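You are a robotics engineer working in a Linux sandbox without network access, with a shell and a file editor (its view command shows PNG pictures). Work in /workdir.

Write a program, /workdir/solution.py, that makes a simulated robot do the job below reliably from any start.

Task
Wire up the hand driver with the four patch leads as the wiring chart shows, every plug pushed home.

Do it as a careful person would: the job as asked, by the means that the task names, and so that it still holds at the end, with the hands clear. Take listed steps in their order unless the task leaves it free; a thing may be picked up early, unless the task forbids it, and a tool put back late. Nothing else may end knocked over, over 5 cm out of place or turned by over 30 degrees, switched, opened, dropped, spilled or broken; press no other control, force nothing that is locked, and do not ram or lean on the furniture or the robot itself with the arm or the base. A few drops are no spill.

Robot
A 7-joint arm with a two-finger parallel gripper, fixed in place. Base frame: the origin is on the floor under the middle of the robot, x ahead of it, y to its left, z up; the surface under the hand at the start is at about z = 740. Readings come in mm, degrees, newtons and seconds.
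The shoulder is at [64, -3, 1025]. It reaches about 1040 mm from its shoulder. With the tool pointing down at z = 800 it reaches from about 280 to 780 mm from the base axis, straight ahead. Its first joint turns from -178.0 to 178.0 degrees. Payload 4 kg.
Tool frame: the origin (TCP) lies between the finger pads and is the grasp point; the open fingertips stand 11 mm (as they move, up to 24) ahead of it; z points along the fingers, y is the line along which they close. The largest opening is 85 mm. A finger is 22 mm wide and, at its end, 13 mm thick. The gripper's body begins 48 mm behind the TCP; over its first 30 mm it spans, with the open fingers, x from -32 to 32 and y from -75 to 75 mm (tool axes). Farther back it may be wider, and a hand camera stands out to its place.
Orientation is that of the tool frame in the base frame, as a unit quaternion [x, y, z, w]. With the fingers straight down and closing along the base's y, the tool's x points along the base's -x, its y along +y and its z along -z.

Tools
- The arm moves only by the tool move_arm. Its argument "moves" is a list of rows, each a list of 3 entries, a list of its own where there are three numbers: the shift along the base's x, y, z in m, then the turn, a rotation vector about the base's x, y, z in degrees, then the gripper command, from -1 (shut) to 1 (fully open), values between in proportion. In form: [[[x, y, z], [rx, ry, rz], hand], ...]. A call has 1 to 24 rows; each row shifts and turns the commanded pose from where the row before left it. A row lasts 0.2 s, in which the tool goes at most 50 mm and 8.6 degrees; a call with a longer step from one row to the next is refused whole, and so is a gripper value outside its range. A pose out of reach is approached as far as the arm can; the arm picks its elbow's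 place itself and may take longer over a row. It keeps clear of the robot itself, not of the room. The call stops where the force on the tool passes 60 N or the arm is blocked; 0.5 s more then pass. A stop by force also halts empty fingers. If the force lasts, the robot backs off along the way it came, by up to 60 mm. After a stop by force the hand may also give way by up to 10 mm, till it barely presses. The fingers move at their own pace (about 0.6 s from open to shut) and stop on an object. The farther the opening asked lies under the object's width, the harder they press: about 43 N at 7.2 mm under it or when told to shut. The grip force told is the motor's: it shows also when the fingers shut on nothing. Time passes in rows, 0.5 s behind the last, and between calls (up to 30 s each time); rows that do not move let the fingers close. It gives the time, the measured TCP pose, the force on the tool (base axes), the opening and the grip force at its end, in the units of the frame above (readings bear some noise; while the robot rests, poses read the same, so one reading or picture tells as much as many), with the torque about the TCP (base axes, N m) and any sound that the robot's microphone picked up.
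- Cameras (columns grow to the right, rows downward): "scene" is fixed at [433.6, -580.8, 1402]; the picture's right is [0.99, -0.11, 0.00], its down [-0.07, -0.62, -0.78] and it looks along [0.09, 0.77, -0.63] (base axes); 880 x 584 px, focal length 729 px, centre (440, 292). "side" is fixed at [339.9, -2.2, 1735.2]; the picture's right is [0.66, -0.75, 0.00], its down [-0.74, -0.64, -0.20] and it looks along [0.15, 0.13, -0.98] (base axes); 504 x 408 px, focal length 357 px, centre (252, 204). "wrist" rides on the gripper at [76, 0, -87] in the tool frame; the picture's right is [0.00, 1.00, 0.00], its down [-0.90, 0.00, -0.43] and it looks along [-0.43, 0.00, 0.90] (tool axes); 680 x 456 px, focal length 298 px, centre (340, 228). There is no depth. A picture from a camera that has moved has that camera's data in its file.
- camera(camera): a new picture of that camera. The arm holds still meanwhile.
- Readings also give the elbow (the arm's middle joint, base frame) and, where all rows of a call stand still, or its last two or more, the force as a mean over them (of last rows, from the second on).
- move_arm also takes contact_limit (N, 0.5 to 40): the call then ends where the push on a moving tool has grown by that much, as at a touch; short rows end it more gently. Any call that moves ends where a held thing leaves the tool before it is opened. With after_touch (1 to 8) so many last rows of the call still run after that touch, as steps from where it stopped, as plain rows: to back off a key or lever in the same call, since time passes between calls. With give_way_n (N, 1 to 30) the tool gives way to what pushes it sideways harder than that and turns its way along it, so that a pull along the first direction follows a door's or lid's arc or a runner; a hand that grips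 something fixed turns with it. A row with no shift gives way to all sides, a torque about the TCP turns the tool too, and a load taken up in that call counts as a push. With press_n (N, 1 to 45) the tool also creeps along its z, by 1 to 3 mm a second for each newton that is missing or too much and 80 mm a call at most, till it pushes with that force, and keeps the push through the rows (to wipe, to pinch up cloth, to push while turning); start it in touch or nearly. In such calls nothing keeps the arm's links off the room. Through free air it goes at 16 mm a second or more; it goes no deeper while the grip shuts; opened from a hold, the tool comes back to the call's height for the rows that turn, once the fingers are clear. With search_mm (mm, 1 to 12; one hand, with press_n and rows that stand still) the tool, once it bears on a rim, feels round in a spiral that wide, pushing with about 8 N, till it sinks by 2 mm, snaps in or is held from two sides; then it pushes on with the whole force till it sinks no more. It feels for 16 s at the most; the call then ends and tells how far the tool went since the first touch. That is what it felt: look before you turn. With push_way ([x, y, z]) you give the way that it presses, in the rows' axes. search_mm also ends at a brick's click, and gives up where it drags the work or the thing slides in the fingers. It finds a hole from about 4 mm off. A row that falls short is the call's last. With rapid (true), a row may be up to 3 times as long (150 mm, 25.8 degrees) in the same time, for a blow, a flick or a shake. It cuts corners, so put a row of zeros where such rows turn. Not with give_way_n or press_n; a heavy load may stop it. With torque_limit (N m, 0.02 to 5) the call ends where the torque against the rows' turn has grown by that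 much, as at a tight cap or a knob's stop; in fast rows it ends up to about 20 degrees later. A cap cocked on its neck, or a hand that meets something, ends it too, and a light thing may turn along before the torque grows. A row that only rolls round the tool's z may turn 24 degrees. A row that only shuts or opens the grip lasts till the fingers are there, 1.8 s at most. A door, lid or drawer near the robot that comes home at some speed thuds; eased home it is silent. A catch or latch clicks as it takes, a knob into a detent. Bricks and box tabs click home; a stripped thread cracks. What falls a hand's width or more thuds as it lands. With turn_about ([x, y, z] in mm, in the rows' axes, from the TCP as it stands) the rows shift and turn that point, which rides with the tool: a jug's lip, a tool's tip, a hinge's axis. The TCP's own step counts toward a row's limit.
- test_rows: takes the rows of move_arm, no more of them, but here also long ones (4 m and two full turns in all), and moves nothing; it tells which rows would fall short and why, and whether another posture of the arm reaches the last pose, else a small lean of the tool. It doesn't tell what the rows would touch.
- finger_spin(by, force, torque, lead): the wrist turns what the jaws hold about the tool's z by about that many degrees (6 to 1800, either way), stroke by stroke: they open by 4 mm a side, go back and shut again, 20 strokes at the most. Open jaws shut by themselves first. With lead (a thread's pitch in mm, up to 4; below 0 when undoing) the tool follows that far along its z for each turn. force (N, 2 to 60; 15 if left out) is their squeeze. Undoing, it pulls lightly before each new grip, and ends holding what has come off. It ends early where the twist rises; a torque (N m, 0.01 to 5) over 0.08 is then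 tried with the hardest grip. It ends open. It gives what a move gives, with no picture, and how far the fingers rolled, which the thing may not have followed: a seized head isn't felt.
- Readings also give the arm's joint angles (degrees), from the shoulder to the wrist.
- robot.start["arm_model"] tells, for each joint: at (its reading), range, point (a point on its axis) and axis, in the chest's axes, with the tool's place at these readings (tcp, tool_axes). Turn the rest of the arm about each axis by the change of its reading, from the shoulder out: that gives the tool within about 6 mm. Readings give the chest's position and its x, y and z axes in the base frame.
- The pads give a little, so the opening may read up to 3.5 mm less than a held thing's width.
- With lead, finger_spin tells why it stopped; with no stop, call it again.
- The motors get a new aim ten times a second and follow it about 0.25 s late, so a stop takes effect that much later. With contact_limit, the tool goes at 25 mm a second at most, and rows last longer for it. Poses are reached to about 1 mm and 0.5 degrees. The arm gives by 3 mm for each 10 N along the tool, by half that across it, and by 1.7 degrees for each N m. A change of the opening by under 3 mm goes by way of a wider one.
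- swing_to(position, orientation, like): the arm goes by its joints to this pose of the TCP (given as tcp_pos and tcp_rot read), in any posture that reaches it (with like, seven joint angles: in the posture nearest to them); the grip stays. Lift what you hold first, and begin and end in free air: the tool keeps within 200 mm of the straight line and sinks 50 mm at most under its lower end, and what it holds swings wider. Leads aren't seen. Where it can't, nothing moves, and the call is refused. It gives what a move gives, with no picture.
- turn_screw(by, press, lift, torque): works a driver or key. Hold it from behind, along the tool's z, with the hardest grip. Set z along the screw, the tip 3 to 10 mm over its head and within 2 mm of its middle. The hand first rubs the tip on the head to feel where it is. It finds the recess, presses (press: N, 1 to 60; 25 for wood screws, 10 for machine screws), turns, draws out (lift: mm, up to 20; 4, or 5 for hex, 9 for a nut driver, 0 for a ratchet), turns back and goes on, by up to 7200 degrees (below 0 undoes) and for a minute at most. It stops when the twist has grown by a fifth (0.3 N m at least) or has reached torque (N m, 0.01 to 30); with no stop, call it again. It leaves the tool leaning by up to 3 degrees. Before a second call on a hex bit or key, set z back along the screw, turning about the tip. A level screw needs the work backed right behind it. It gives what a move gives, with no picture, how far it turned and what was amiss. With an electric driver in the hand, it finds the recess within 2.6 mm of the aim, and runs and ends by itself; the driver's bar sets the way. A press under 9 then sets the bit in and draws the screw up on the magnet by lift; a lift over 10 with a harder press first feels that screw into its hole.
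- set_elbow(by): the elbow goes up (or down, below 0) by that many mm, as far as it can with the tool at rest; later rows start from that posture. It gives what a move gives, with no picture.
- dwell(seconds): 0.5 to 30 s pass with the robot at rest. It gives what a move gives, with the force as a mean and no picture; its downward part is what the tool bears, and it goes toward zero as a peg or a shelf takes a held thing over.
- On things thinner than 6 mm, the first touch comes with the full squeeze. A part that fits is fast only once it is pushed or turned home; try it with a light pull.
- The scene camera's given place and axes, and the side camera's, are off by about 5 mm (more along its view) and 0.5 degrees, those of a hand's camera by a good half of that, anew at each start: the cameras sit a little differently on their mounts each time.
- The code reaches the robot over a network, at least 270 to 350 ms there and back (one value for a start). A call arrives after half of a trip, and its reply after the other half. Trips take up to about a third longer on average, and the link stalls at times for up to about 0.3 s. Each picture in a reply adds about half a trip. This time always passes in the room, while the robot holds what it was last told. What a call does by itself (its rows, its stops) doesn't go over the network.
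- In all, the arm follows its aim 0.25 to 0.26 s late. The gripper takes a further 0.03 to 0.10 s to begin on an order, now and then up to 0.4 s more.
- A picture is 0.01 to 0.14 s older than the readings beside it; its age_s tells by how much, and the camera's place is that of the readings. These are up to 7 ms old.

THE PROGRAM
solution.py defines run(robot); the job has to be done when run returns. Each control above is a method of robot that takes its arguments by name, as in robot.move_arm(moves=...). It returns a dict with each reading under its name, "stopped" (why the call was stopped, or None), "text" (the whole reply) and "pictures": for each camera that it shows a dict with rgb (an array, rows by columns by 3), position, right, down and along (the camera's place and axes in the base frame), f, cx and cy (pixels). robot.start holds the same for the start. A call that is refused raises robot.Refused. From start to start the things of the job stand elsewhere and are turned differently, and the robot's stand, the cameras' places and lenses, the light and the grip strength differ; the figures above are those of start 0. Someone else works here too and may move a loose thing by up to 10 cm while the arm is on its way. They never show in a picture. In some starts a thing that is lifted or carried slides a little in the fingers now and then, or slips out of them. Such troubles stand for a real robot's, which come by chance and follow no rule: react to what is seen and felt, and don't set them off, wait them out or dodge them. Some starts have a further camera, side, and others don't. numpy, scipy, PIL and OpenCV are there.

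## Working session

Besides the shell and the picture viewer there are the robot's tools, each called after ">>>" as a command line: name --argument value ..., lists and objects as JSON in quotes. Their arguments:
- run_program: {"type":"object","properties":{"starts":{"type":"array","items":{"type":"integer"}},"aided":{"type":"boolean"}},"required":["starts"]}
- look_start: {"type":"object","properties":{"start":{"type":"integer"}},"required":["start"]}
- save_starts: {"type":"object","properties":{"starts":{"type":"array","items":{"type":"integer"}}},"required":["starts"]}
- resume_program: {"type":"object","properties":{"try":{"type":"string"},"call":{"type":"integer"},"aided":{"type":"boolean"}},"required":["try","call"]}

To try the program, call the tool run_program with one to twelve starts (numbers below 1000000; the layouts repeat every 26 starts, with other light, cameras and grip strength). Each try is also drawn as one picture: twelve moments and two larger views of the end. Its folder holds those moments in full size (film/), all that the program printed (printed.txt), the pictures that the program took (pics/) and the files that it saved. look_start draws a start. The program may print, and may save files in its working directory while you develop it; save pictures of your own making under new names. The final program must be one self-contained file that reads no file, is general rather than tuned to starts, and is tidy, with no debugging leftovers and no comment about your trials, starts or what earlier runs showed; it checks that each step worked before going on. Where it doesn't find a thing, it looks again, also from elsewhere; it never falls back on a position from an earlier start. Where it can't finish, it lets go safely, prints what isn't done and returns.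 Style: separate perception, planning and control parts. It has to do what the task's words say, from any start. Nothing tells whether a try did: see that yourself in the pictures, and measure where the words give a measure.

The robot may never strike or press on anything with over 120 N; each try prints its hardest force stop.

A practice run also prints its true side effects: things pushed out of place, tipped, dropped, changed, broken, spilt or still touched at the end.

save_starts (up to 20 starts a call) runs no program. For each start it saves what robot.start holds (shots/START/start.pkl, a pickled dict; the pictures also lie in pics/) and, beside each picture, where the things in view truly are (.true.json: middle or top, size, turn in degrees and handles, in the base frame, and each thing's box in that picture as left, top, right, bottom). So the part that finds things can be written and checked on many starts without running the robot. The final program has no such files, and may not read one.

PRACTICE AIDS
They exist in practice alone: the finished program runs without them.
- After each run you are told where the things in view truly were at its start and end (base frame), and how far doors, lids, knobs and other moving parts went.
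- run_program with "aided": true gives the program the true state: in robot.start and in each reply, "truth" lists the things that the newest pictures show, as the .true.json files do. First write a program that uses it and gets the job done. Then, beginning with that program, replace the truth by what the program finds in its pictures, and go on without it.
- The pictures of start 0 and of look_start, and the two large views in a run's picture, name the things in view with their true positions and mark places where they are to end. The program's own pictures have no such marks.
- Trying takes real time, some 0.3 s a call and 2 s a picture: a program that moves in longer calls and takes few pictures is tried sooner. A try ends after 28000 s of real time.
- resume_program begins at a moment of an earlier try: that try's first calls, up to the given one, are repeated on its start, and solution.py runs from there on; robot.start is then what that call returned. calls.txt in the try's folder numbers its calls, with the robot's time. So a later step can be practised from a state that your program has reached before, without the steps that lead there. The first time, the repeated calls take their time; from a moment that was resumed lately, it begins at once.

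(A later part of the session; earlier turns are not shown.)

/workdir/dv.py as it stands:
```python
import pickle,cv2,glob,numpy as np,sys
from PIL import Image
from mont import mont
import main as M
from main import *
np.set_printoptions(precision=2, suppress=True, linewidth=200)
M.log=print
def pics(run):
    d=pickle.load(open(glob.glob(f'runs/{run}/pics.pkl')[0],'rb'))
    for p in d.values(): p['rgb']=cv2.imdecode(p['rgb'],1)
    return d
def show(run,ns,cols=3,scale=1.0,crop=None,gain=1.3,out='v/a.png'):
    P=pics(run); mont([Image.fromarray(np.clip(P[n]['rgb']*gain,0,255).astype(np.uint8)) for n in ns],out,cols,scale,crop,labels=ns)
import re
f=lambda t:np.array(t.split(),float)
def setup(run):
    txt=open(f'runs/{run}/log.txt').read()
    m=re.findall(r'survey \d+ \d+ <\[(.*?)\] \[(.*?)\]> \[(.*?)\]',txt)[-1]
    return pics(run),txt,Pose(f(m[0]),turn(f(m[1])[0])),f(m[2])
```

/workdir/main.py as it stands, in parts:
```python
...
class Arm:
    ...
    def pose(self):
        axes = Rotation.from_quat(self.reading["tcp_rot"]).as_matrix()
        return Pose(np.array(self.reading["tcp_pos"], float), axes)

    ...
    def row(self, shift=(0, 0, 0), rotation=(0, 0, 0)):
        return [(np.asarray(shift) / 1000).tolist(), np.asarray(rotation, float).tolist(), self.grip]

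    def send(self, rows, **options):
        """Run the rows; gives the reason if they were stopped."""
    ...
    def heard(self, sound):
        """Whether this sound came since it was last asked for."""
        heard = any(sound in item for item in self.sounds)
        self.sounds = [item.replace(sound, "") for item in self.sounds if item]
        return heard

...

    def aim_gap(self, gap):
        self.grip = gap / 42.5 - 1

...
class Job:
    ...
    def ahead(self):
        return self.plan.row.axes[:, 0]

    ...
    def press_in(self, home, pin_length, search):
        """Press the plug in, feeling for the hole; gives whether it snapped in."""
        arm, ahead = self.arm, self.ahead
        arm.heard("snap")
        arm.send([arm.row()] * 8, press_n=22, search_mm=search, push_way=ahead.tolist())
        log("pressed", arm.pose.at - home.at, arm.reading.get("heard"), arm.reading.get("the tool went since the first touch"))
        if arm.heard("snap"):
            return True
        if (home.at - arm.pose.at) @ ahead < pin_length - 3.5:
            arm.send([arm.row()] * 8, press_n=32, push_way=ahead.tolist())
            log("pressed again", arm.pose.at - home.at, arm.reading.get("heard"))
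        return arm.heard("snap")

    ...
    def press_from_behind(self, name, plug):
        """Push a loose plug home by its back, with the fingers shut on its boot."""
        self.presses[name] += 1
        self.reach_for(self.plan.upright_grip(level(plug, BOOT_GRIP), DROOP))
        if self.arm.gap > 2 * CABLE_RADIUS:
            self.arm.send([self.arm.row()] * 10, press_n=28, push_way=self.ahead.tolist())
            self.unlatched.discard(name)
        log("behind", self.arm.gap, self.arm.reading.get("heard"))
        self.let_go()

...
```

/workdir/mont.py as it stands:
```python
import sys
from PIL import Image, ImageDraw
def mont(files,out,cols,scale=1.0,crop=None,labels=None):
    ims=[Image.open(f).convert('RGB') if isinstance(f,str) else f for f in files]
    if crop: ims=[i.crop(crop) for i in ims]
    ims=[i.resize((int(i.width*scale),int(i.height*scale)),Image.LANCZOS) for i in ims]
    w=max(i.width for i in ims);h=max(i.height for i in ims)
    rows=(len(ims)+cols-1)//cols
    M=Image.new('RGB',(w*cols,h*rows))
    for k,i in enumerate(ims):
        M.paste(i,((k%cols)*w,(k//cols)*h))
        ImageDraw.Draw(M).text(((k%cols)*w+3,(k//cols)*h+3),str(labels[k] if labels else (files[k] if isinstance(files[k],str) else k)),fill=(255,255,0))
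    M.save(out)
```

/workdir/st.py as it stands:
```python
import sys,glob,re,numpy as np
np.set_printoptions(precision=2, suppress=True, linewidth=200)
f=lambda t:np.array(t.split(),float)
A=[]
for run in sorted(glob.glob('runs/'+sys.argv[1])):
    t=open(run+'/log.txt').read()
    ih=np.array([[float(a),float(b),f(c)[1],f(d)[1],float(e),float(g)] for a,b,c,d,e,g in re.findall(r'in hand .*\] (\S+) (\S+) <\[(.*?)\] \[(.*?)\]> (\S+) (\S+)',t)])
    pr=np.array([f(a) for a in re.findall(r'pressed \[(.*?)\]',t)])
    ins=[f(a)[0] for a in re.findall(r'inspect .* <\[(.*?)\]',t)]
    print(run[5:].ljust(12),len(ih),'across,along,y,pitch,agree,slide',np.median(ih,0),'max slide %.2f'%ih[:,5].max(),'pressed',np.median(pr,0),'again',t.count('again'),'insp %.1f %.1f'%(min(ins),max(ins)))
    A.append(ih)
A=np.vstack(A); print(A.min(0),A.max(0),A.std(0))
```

```bash
cd /workdir && python st.py '013*' | cut -c1-220; grep -E "TROUBLE|shift|behind|refused|slid in" runs/013_*/log.txt | cut -c1-230; grep -n -B6 -A5 "60 N\|passed" runs/013_start54/trace.txt | cut -c1-300; grep -h traced runs/013*/log.txt | awk '{print int($4/20)*20}' | sort -n | uniq -c
```

```text
013_start49  8 across,along,y,pitch,agree,slide [ 0.53 -1.9  -0.4  -0.75  0.98  0.37] max slide 0.85 pressed [ 0.87  0.28 -0.09] again 1 insp -0.7 0.7
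013_start51  8 across,along,y,pitch,agree,slide [ 0.49 -2.54 -0.7  -1.25  1.    0.42] max slide 0.76 pressed [ 4.81  0.29 -0.7 ] again 0 insp 0.3 1.6
013_start53  8 across,along,y,pitch,agree,slide [ 0.57 -2.77  0.6  -1.4   0.99  0.54] max slide 0.78 pressed [0.82 0.24 0.06] again 1 insp -0.2 1.3
013_start54  8 across,along,y,pitch,agree,slide [ 0.57 -2.12  0.6  -0.7   1.    0.38] max slide 0.54 pressed [0.94 0.07 0.08] again 2 insp -0.2 1.0
013_start55  8 across,along,y,pitch,agree,slide [ 0.42 -3.08 -0.65 -2.45  1.    0.56] max slide 1.00 pressed [ 2.4   0.15 -0.44] again 0 insp 0.2 0.9
013_start56  8 across,along,y,pitch,agree,slide [ 0.21 -2.25 -1.05 -0.7   1.    0.38] max slide 0.83 pressed [0.78 0.36 0.29] again 2 insp -0.2 1.0
013_start57  8 across,along,y,pitch,agree,slide [ 0.56 -2.16 -0.65 -0.8   1.    0.39] max slide 0.74 pressed [ 1.64  0.49 -0.58] again 0 insp 0.1 0.9
013_start61  8 across,along,y,pitch,agree,slide [ 0.48 -1.8   0.3  -0.55  1.    0.3 ] max slide 0.59 pressed [ 1.15  0.22 -0.12] again 1 insp -0.8 0.8
013_start64  8 across,along,y,pitch,agree,slide [ 0.49 -1.5  -0.2  -0.8   1.    0.33] max slide 0.59 pressed [0.79 0.21 0.17] again 2 insp -0.4 1.3
013_start65  8 across,along,y,pitch,agree,slide [ 0.28 -1.94  0.   -0.85  0.97  0.36] max slide 0.77 pressed [ 0.65  0.14 -0.06] again 2 insp -0.2 0.6
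013_start67  9 across,along,y,pitch,agree,slide [-0.16 -2.17  0.3  -0.9   1.    0.33] max slide 1.23 pressed [ 0.58  0.08 -0.03] again 2 insp -0.4 1.4
013_start74  8 across,along,y,pitch,agree,slide [ 0.49 -2.21 -0.85 -1.45  0.98  0.46] max slide 0.59 pressed [ 1.6   0.06 -0.2 ] again 0 insp -0.1 1.1
[-1.2  -4.93 -1.5  -7.8   0.89  0.2 ] [ 2.22 -0.92  1.    1.9   1.    1.23] [0.55 0.81 0.59 1.32 0.03 0.19]
runs/013_start49/log.txt:[99] shift <[524.7 460.1 746.8] [-3.9 -0.   0. ]> grip [-145.9     0.15   19.93] [ 158.69  -20.   -180.  ] by [-8.39 18.15  0.  ] 0.00 1.00
runs/013_start49/log.txt:[150] shift <[513.3 458.6 746.8] [-9.6 -0.   0. ]> grip [-40.57   0.17  17.6 ] [ 178.2   -0.  -180. ] by [-21.84  27.35   0.  ] 0.00 1.00
runs/013_start54/log.txt:[99] shift <[417.4 345.8 747.4] [-52.9  -0.   -0. ]> grip [ 5.64 -0.   23.93] [-180.  -20.  180.] by [19.18 18.56  0.  ] 52.92 20.00
runs/013_start56/log.txt:[66] shift <[609.4 454.  748.1] [7.4 0.  0. ]> grip [-6.63  0.   23.15] [-180.   10. -180.] by [-9.69 74.91  0.  ] -7.44 20.00
runs/013_start56/log.txt:[69] TROUBLE power supply 24 V the fingers met something on the way down
runs/013_start56/log.txt:[155] shift <[609.7 454.  748.1] [7.3 0.  0. ]> grip [-103.51   -3.45   17.6 ] [-170.58   -0.   -180.  ] by [-68.89  29.66   0.  ] 0.00 1.00
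runs/013_start56/log.txt:[166] shift <[607.6 459.1 748.1] [6.5 0.  0. ]> grip [-56.16  -1.76  17.6 ] [-179.43    0.   -180.  ] by [-62.96  40.75   0.  ] 0.00 1.00
runs/013_start64/log.txt:[64] shift <[498.8 373.9 748. ] [-76.   0.  -0.]> grip [-2.5 -0.  21.6] [  -0.   -0. -180.] by [0. 0. 0.] 75.95 20.00
runs/013_start67/log.txt:[131] TROUBLE hand driver NET the plug has slid in the fingers
69-69 move_arm 2  [520.4, 278.1, 796.7] F [0.1, 0.8, -0.2] 15.9 26.4 [19, 45, -26, 97, -137, -38, -70]  
70-70 move_arm 8 {'press_n': 22, 'search_mm': 3} [553.3, 278.4, 796.4] F [-9.82, -0.5, -0.43] 15.9 26.1 [15, 51, -30, 85, -142, -49, -60]  stopped in row 8: it sank and bears again, or is held from two sides; the commanded pose is now the measured one
71-71 move_arm 8 {'press_n': 32} [556.7, 278.7, 795.3] F [-25.52, -4.18, 6.47] 15.9 26.0 [15, 52, -31, 82, -143, -53, -57] snap 
72-72 move_arm 6  [556.7, 278.7, 795.3] F [-27.14, -3.97, 5.1] 15.9 25.7 [15, 52, -31, 82, -143, -53, -58]  
73-73 move_arm 5  [556.7, 278.7, 795.3] F [-38.15, -6.73, 9.91] 15.9 25.6 [15, 52, -31, 82, -143, -53, -58]  
74-74 move_arm 2  [556.7, 278.6, 795.4] F [-0.71, -0.21, -0.11] 23.2 0.1 [15, 52, -31, 82, -143, -53, -58]  
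75:75 move_arm 8  [561.4, 280.9, 805.1] F [-0.4, -0.1, -1.1] 22.7 0.1 [14, 52, -32, 80, -144, -54, -56]  stopped in row 4: the force on the tool passed its limit at 60 N (the readings are from after the stop); the commanded pose is now the measured one
76-76 move_arm 9  [388.9, 246.7, 1086.5] F [0.2, -0.1, -0.1] 22.7 0.0 [4, 19, -47, 83, -166, -84, -50]  
77-77 swing_to 0 {'position': [388.9, 246.7, 1086.5], 'like': [-20, 20, -50, 85, -160, -75, -30]} [389.5, 246.1, 1086.8] F [1.0, 0.2, -0.2] 22.7 0.2 [1, 20, -51, 82, -164, -85, -52]  
78-78 camera wrist
79-79 move_arm 9  [583.5, 436.3, 878.1] F [-0.2, -0.3, 0.2] 22.7 0.1 [31, 65, -38, 35, -146, -86, -51]  
80-80 camera wrist
      9 340
      8 360
    399 380
```

View /workdir/runs/013_start55/film.png

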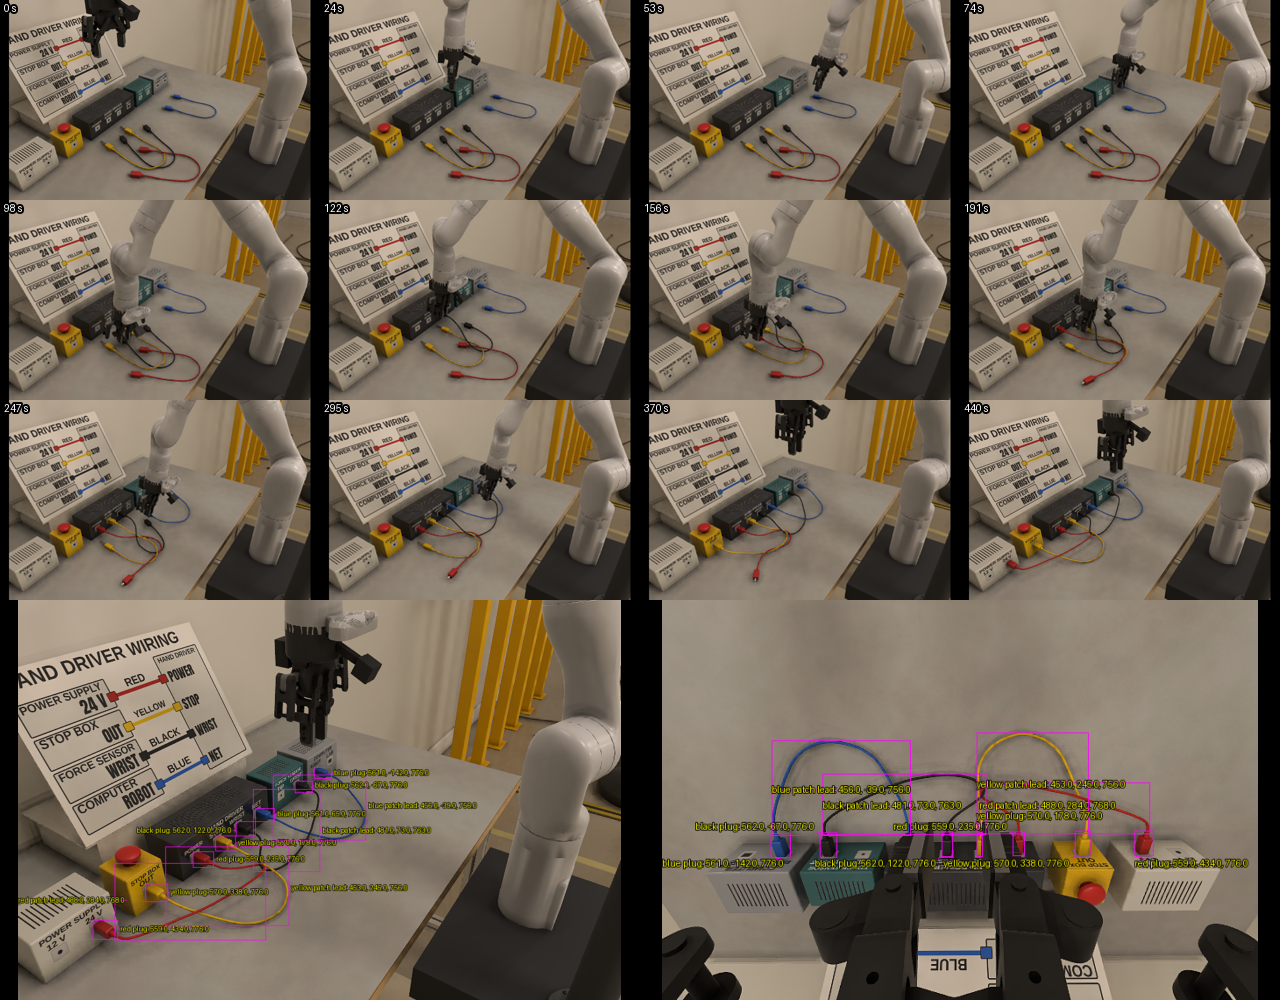

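```bash
cd /workdir && for r in 49 56 64; do grep -B1 -A4 "'press_n': 32" runs/013_start$r/trace.txt | sed -E 's/\[-?[0-9]+, -?[0-9]+, -?[0-9]+, .*[0-9]\] //' | cut -c1-170; done; echo; grep -A4 "search_mm" runs/013_start51/trace.txt | sed -E 's/\[-?[0-9]+, -?[0-9]+, -?[0-9]+, .*[0-9]\] //' | cut -c1-170 | head -18; grep -h "pull" runs/013*/log.txt | awk '{print $3,$4}' | tr '\n' ';'
```

```text
90 move_arm 8 {'press_n': 22, 'search_mm': 3} [543.5, 438.9, 797.0] F [-6.26, -1.09, -0.02] 16.1 23.6  stopped in row 8: it sank and bears again, or is held from two side
91 move_arm 8 {'press_n': 32} [555.5, 439.3, 795.6] F [-21.06, -7.22, 4.62] 16.1 23.8 snap 
92 move_arm 6  [555.6, 439.3, 795.4] F [-25.12, -8.0, 4.62] 16.1 23.8  
93 move_arm 5  [557.7, 438.9, 795.0] F [-32.92, -10.72, 6.21] 16.1 24.0  
94 move_arm 2  [557.8, 438.6, 795.2] F [-0.09, 0.09, 0.22] 23.2 0.0  
95 move_arm 8  [553.3, 438.7, 890.4] F [-0.2, 0.1, 0.1] 23.2 0.0  
57 move_arm 8 {'press_n': 22, 'search_mm': 3} [646.1, 439.2, 797.8] F [-6.64, -1.82, 0.39] 16.0 36.8  stopped in row 8: it sank and bears again, or is held from two sides
58 move_arm 8 {'press_n': 32} [653.3, 439.5, 796.4] F [-23.99, -9.55, 5.41] 16.0 36.9 snap 
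59 move_arm 6  [653.3, 439.6, 796.2] F [-28.6, -12.23, 6.52] 16.0 36.8  
60 move_arm 5  [653.6, 439.7, 796.2] F [-31.77, -10.32, 6.95] 16.0 36.6  
61 move_arm 2  [653.5, 439.5, 796.3] F [-0.17, -0.14, 0.04] 22.8 0.0  
62 move_arm 8  [648.8, 438.9, 892.2] F [0.3, 0.4, -0.8] 22.8 0.0  
--
206 move_arm 8 {'press_n': 22, 'search_mm': 3} [648.2, 278.5, 797.7] F [-5.82, -1.01, -0.18] 16.1 37.0  stopped in row 8: it sank and bears again, or is held from two sid
207 move_arm 8 {'press_n': 32} [656.5, 278.8, 796.5] F [-23.57, -5.75, 4.82] 16.1 36.3 snap 
208 move_arm 6  [656.5, 278.8, 796.2] F [-25.71, -6.49, 5.4] 16.1 36.5  
209 move_arm 5  [657.0, 278.8, 796.1] F [-34.21, -7.45, 6.98] 16.1 36.5  
210 move_arm 2  [657.2, 278.7, 796.2] F [-0.36, 0.25, -0.19] 23.2 0.1  
211 move_arm 8  [650.3, 279.1, 890.6] F [0.0, -0.4, 0.3] 23.2 0.1  
55 move_arm 8 {'press_n': 22, 'search_mm': 3} [649.8, 437.7, 798.0] F [-7.7, 0.24, -0.97] 16.2 37.3  stopped in row 8: it sank and bears again, or is held from two sides;
56 move_arm 8 {'press_n': 32} [654.0, 438.6, 797.6] F [-25.6, -9.8, 5.58] 16.2 38.3 snap 
57 move_arm 6  [654.0, 438.6, 797.4] F [-27.46, -10.97, 5.68] 16.2 37.7  
58 move_arm 5  [654.3, 438.6, 797.4] F [-33.08, -9.93, 5.94] 16.2 38.0  
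59 move_arm 2  [654.2, 438.6, 797.4] F [-0.44, -0.34, -0.07] 22.9 0.1  
60 move_arm 8  [649.7, 438.7, 892.2] F [-0.3, 0.9, -1.1] 22.9 0.1  
--
193 move_arm 8 {'press_n': 22, 'search_mm': 3} [647.8, 278.8, 797.6] F [-8.11, -1.75, 0.44] 15.9 37.9  stopped in row 8: it sank and bears again, or is held from two side
194 move_arm 8 {'press_n': 32} [655.7, 279.1, 796.8] F [-23.97, -6.46, 5.57] 15.9 37.9 snap 
195 move_arm 6  [655.7, 279.0, 796.6] F [-25.13, -6.44, 5.62] 15.9 38.0  
196 move_arm 5  [656.3, 279.2, 796.0] F [-33.82, -7.24, 7.96] 15.9 37.7  
197 move_arm 2  [656.2, 279.1, 796.0] F [-0.36, -0.18, -0.09] 22.7 0.1  
198 move_arm 8  [647.8, 279.1, 890.8] F [-0.6, -0.2, -1.1] 22.7 0.1  

31 move_arm 8 {'press_n': 22, 'search_mm': 3} [606.8, 64.9, 796.5] F [-10.64, -0.37, 1.42] 15.8 20.7 snap stopped in row 8: it sank and bears again, or is held from two s
32 move_arm 6  [606.7, 64.9, 796.4] F [5.45, -0.13, -2.31] 15.8 20.7  
33 move_arm 5  [606.8, 64.9, 796.6] F [-5.82, 0.68, 1.84] 15.8 20.3  
34 move_arm 2  [606.8, 64.9, 796.6] F [-0.03, 0.27, 0.11] 23.0 0.1  
35 move_arm 8  [584.9, 64.8, 889.5] F [-0.8, 0.1, -1.0] 23.0 0.1  
--
50 move_arm 8 {'press_n': 22, 'search_mm': 3} [606.5, -67.1, 797.5] F [-10.26, -0.1, 0.62] 16.4 20.8 snap stopped in row 8: it sank and bears again, or is held from two s
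51 move_arm 6  [606.4, -67.1, 797.4] F [5.54, -0.19, -2.35] 16.4 20.9  
52 move_arm 5  [606.5, -67.1, 797.6] F [-6.21, 0.06, 3.63] 16.4 20.3  
53 move_arm 2  [606.5, -67.1, 797.6] F [0.01, -0.06, -0.09] 23.1 0.1  
54 move_arm 8  [584.9, -67.6, 889.5] F [0.1, -0.7, 0.6] 23.1 0.1  
--
69 move_arm 8 {'press_n': 22, 'search_mm': 3} [607.3, -142.5, 796.5] F [-10.24, 0.71, 0.99] 16.3 20.2 snap stopped in row 8: it sank and bears again, or is held from two 
70 move_arm 6  [607.2, -142.5, 796.4] F [2.36, -0.19, -1.37] 16.3 20.5  
71 move_arm 5  [607.3, -142.5, 796.5] F [-5.14, 0.67, 1.45] 16.3 21.2  
72 move_arm 2  [607.2, -142.5, 796.6] F [-0.12, 0.13, 0.06] 23.1 0.1  
73 move_arm 8  [586.1, -143.3, 889.7] F [-0.4, -0.1, 0.0] 23.1 0.1  
--
4.65 0.20;3.22 0.00;4.75 0.10;-25.12 -0.10;4.84 0.10;4.29 0.10;3.86 0.10;4.30 0.10;5.45 0.10;5.54 0.10;2.36 0.10;3.77 0.10;5.25 0.10;4.62 0.10;4.89 0.10;5.44 0.20;3.63 0.10;2.98 0.20;2.59 0.10;4.31 0.10;4.58 0.10;4.43 0.10;3.21 0.00;-25.04 0.00;5.19 0.10;2.96 0.10;-27.14 0.00;-25.46 -0.10;4.80 0.20;4.99 0.10;2.61 0.10;4.77 0.10;5.19 0.10;5.13 0.10;3.74 0.10;6.13 0.10;3.62 0.10;4.80 0.10;6.08 0.10;4.99 0.20;3.46 0.10;-28.59 0.00;2.80 0.10;2.93 0.10;3.72 0.10;5.39 0.10;2.95 0.20;-25.71 0.00;4.50 0.30;3.78 0.10;5.17 0.10;4.63 0.10;3.22 0.10;4.19 0.10;4.26 0.10;3.70 0.10;2.46 0.10;4.74 0.10;3.82 0.10;3.38 0.20;5.32 0.20;2.90 0.20;-25.99 0.00;5.00 0.10;3.18 0.10;-27.46 0.00;2.62 0.10;4.45 0.10;2.47 0.10;4.71 0.20;5.61 0.10;-25.13 -0.00;-24.54 0.10;3.84 0.10;-26.65 -0.00;4.91 0.20;3.70 0.10;3.75 0.10;4.85 0.10;3.50 0.10;3.30 0.10;-26.45 -0.10;3.51 0.10;-27.31 -0.00;2.88 0.00;4.76 0.10;3.34 0.10;2.80 0.10;3.61 0.20;3.33 0.10;5.46 0.10;3.88 0.20;3.71 0.10;3.73 0.10;3.60 0.10;3.48 0.10;
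```

```bash
cd /workdir && grep -E "serve|shift|TROUBLE|plan" runs/013_start49/log.txt | cut -c1-260; echo; grep -E "serve|shift|TROUBLE|plan" runs/013_start56/log.txt | cut -c1-260; python -c "
from dv import *
from mont import mont
A=pics('013_start49');B=pics('013_start56')
mont([Image.fromarray(np.clip(P[n]['rgb']*1.2,0,255).astype(np.uint8)) for P,n in ((A,97),(A,99),(A,150),(B,64),(B,66),(B,155))],'v/a.png',3,0.9,(0,0,680,300))
"
```

```text
[20] plan (6.73, computer ROBOT) ((power supply 24 V, 0.00), (hand driver POWER, 0.00), (stop box OUT, 0.06), (hand driver STOP, 0.06), (hand driver WRIST, 0.00), (force sensor WRIST, 0.00), (hand driver NET, 0.00), (computer ROBOT, 0.00)) {} ()
[22] serve computer ROBOT <[473.2 -40.5 746.8] [-1.3 -0.  -0. ]> Grip(landing=-2.5, along=-2.5, lean=12) hindrance 0.00
[39] plan (6.80, hand driver NET) ((power supply 24 V, 0.00), (hand driver POWER, 0.00), (stop box OUT, 0.06), (hand driver STOP, 0.06), (hand driver WRIST, 0.00), (force sensor WRIST, 0.00), (hand driver NET, 0.00)) {} ()
[41] serve hand driver NET <[476.4  60.2 746.8] [ 1.8 -0.  -0. ]> Grip(landing=-2.5, along=-2.5, lean=12) hindrance 0.00
[58] plan (6.36, hand driver WRIST) ((power supply 24 V, 0.00), (hand driver POWER, 0.00), (stop box OUT, 0.06), (hand driver STOP, 0.06), (hand driver WRIST, 0.01), (force sensor WRIST, 0.11)) {('blue', 'black'): [(41, 107)]} ()
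[60] serve hand driver WRIST <[510.5 219.  746.8] [0.9 0.  0. ]> Grip(landing=-2.5, along=-2.5, lean=12) hindrance 0.00
[78] plan (6.28, stop box OUT) ((power supply 24 V, 0.00), (hand driver POWER, 0.00), (stop box OUT, 0.06), (hand driver STOP, 0.07), (force sensor WRIST, 0.12)) {('blue', 'black'): [(40, 109)]} ()
[80] serve stop box OUT <[445.  365.8 746.8] [16.3 -0.  -0. ]> Grip(landing=-2.5, along=-2.5, lean=12) hindrance 0.00
[97] plan (6.45, hand driver POWER) ((power supply 24 V, 0.00), (hand driver POWER, 6.11), (hand driver STOP, 0.10), (force sensor WRIST, 0.12)) {('blue', 'black'): [(39, 110)]} ()
[99] serve hand driver POWER <[524.7 460.1 746.8] [-3.9 -0.   0. ]> Grip(landing=-7.0, along=-7.0, lean=12) hindrance 6.47
[99] shift <[524.7 460.1 746.8] [-3.9 -0.   0. ]> grip [-145.9     0.15   19.93] [ 158.69  -20.   -180.  ] by [-8.39 18.15  0.  ] 0.00 1.00
[110] plan (6.41, hand driver STOP) ((power supply 24 V, 0.00), (hand driver POWER, 6.37), (hand driver STOP, 0.10), (force sensor WRIST, 0.10)) {('blue', 'black'): [(40, 109)]} ()
[112] serve hand driver STOP <[476.  274.3 746.8] [-22.4  -0.    0. ]> Grip(landing=-2.5, along=-2.5, lean=12) hindrance 0.00
[129] plan (4.52, force sensor WRIST) ((power supply 24 V, 0.00), (hand driver POWER, 4.61), (force sensor WRIST, 0.10)) {('blue', 'black'): [(40, 109)]} ()
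[131] serve force sensor WRIST <[512.1 118.9 746.8] [0.9 0.  0. ]> Grip(landing=-2.5, along=-2.5, lean=12) hindrance 0.00
[148] plan (5.50, hand driver POWER) ((power supply 24 V, 0.00), (hand driver POWER, 5.39)) {('blue', 'black'): [(53, 77)]} ()
[150] serve hand driver POWER <[513.3 458.6 746.8] [-9.6 -0.   0. ]> Grip(landing=-2.5, along=-2.5, lean=12) hindrance 6.32
[150] shift <[513.3 458.6 746.8] [-9.6 -0.   0. ]> grip [-40.57   0.17  17.6 ] [ 178.2   -0.  -180. ] by [-21.84  27.35   0.  ] 0.00 1.00
[160] plan (0.44, power supply 24 V) ((power supply 24 V, 0.00), (hand driver POWER, 0.63)) {('blue', 'black'): [(53, 76)]} ()
[162] serve power supply 24 V <[530.5 559.9 746.8] [-4.2  0.   0. ]> Grip(landing=-2.5, along=-2.5, lean=16) hindrance 0.00
[182] plan (0.66, hand driver POWER) ((hand driver POWER, 0.66)) {('blue', 'black'): [(53, 76)]} ()
[184] serve hand driver POWER <[493.4 478.  746.8] [14.3  0.   0. ]> Grip(landing=-2.5, along=-2.5, lean=12) hindrance 0.00

[20] plan (4.97, hand driver POWER) ((power supply 24 V, 0.04), (hand driver POWER, 0.10), (stop box OUT, 2.03), (hand driver STOP, 3.63), (hand driver WRIST, 1.54), (force sensor WRIST, 0.01), (hand driver NET, 2.00), (computer ROBOT, 2.00)) {('red', 'yellow'
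[22] serve hand driver POWER <[575.6 309.2 748.1] [11.6 -0.  -0. ]> Grip(landing=-2.5, along=-2.5, lean=12) hindrance 0.00
[41] plan (4.36, stop box OUT) ((power supply 24 V, 0.03), (stop box OUT, 1.25), (hand driver STOP, 2.58), (hand driver WRIST, 1.54), (force sensor WRIST, 0.01), (hand driver NET, 2.00), (computer ROBOT, 2.00)) {('red', 'yellow'): [(39, 37)], ('black', 'blue')
[44] serve stop box OUT <[570.4 360.6 748.1] [ 3.3 -0.   0. ]> Grip(landing=-2.5, along=-2.5, lean=16) hindrance 0.00
[64] plan (9.34, power supply 24 V) ((power supply 24 V, 7.51), (hand driver STOP, 1.32), (hand driver WRIST, 0.22), (force sensor WRIST, 0.01), (hand driver NET, 2.00), (computer ROBOT, 2.01)) {('red', 'yellow'): [(49, 66)], ('black', 'blue'): [(99, 56)]} ()
[66] serve power supply 24 V <[609.4 454.  748.1] [7.4 0.  0. ]> Grip(landing=-2.5, along=-2.5, lean=25) hindrance 6.57
[66] shift <[609.4 454.  748.1] [7.4 0.  0. ]> grip [-6.63  0.   23.15] [-180.   10. -180.] by [-9.69 74.91  0.  ] -7.44 20.00
[69] TROUBLE power supply 24 V the fingers met something on the way down
[73] plan (8.53, force sensor WRIST) ((power supply 24 V, 8.14), (hand driver STOP, 1.33), (hand driver WRIST, 0.21), (force sensor WRIST, 0.01), (hand driver NET, 2.01), (computer ROBOT, 2.01)) {('red', 'yellow'): [(49, 67)], ('black', 'blue'): [(99, 56)]} ()
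[75] serve force sensor WRIST <[543.  123.3 748.1] [-5.1  0.   0. ]> Grip(landing=-2.5, along=-2.5, lean=12) hindrance 0.00
[93] plan (8.44, hand driver WRIST) ((power supply 24 V, 7.99), (hand driver STOP, 2.39), (hand driver WRIST, 0.20), (hand driver NET, 1.00), (computer ROBOT, 1.09)) {('red', 'yellow'): [(51, 67)], ('black', 'blue'): [(37, 50)]} ()
[95] serve hand driver WRIST <[551.8 218.7 748.1] [29.6 -0.  -0. ]> Grip(landing=-2.5, along=-2.5, lean=12) hindrance 0.00
[114] plan (6.72, computer ROBOT) ((power supply 24 V, 8.18), (hand driver STOP, 1.07), (hand driver NET, 0.08), (computer ROBOT, 0.11)) {('red', 'yellow'): [(49, 67)], ('black', 'blue'): [(49, 27), (91, 101)]} ()
[116] serve computer ROBOT <[631.7  78.1 748.1] [13.2 -0.  -0. ]> Grip(landing=-2.5, along=-2.5, lean=12) hindrance 0.00
[133] plan (7.32, hand driver NET) ((power supply 24 V, 8.20), (hand driver STOP, 1.06), (hand driver NET, 0.86)) {('red', 'yellow'): [(50, 67)], ('black', 'blue'): [(33, 10), (82, 72)], ('blue', 'black'): [(82, 91)]} ((hand driver NET, hand driver WRIST), (ha
[135] serve hand driver NET <[616.  178.1 748.1] [ 4.5 -0.  -0. ]> Grip(landing=-2.5, along=-2.5, lean=12) hindrance 0.08
[153] plan (8.30, power supply 24 V) ((power supply 24 V, 8.23), (hand driver STOP, 1.07)) {('red', 'yellow'): [(50, 66)], ('blue', 'black'): [(55, 73)]} ()
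[155] serve power supply 24 V <[609.7 454.  748.1] [7.3 0.  0. ]> Grip(landing=-2.5, along=-2.5, lean=25) hindrance 14.42
[155] shift <[609.7 454.  748.1] [7.3 0.  0. ]> grip [-103.51   -3.45   17.6 ] [-170.58   -0.   -180.  ] by [-68.89  29.66   0.  ] 0.00 1.00
[164] plan (6.40, power supply 24 V) ((power supply 24 V, 6.31), (hand driver STOP, 1.09)) {('red', 'yellow'): [(47, 65)], ('blue', 'black'): [(55, 73)]} ()
[166] serve power supply 24 V <[607.6 459.1 748.1] [6.5 0.  0. ]> Grip(landing=-36.0, along=-2.5, lean=25) hindrance 12.87
[166] shift <[607.6 459.1 748.1] [6.5 0.  0. ]> grip [-56.16  -1.76  17.6 ] [-179.43    0.   -180.  ] by [-62.96  40.75   0.  ] 0.00 1.00
[175] plan (4.16, power supply 24 V) ((power supply 24 V, 4.04), (hand driver STOP, 1.12)) {('red', 'yellow'): [(62, 82)], ('blue', 'black'): [(55, 73)]} ()
[177] serve power supply 24 V <[596.3 463.3 748.1] [7.7 0.  0. ]> Grip(landing=-7.0, along=-7.0, lean=25) hindrance 4.01
[194] plan (0.14, hand driver STOP) ((hand driver STOP, 0.14)) {('red', 'yellow'): [(64, 48)], ('blue', 'black'): [(55, 73)]} ()
[196] serve hand driver STOP <[577.8 262.3 748.1] [-26.5  -0.    0. ]> Grip(landing=-2.5, along=-2.5, lean=12) hindrance 0.00
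```

View /workdir/v/a.png

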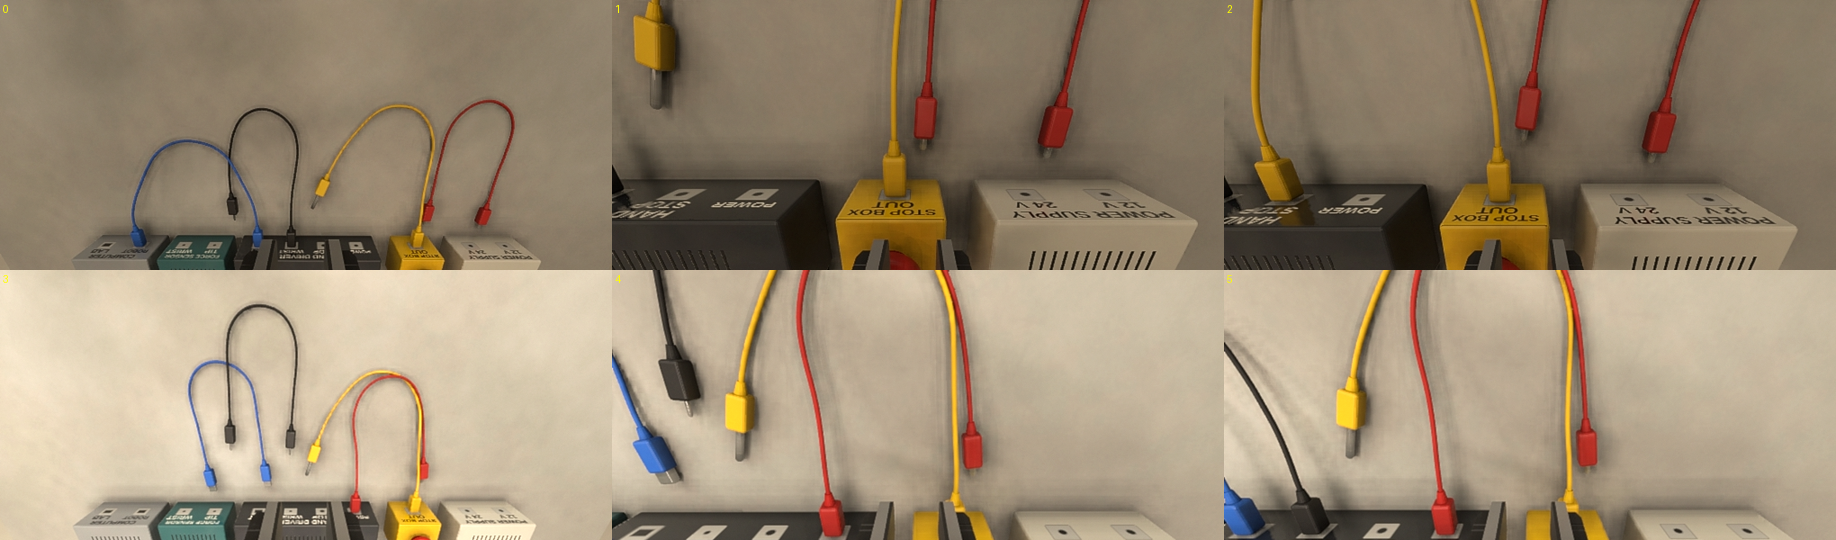

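```bash
cd /workdir && python - <<'E'
s=open('main.py').read()
def rep(a,b,n=1):
    global s
    assert s.count(a)==n,(a,s.count(a))
    s=s.replace(a,b)
rep('''    def aim_gap(self, gap):''','''    def press(self, way, force):
        """Push with this force, then ease off so that the arm does not spring forward when it lets go."""
        self.send([self.row()] * 9, press_n=force, push_way=way.tolist())
        self.send([self.row()] * 5, press_n=6, push_way=way.tolist())

    def aim_gap(self, gap):''')
rep('''            arm.send([arm.row()] * 8, press_n=32, push_way=ahead.tolist())
''','''            arm.press(ahead, 32)
''')
rep('''            self.arm.send([self.arm.row()] * 10, press_n=28, push_way=self.ahead.tolist())
''','''            self.arm.press(self.ahead, 28)
''')
rep('''arm.pose.at - home.at, arm.reading.get("heard"))
        return arm.heard("snap")''','''arm.pose.at - home.at, arm.sounds[-2:], arm.force)
        return arm.heard("snap")''')
open('main.py','w').write(s)
E
cat main.py dbg.py > solution.py && python -c "import solution"
```

```text
(no output)
```

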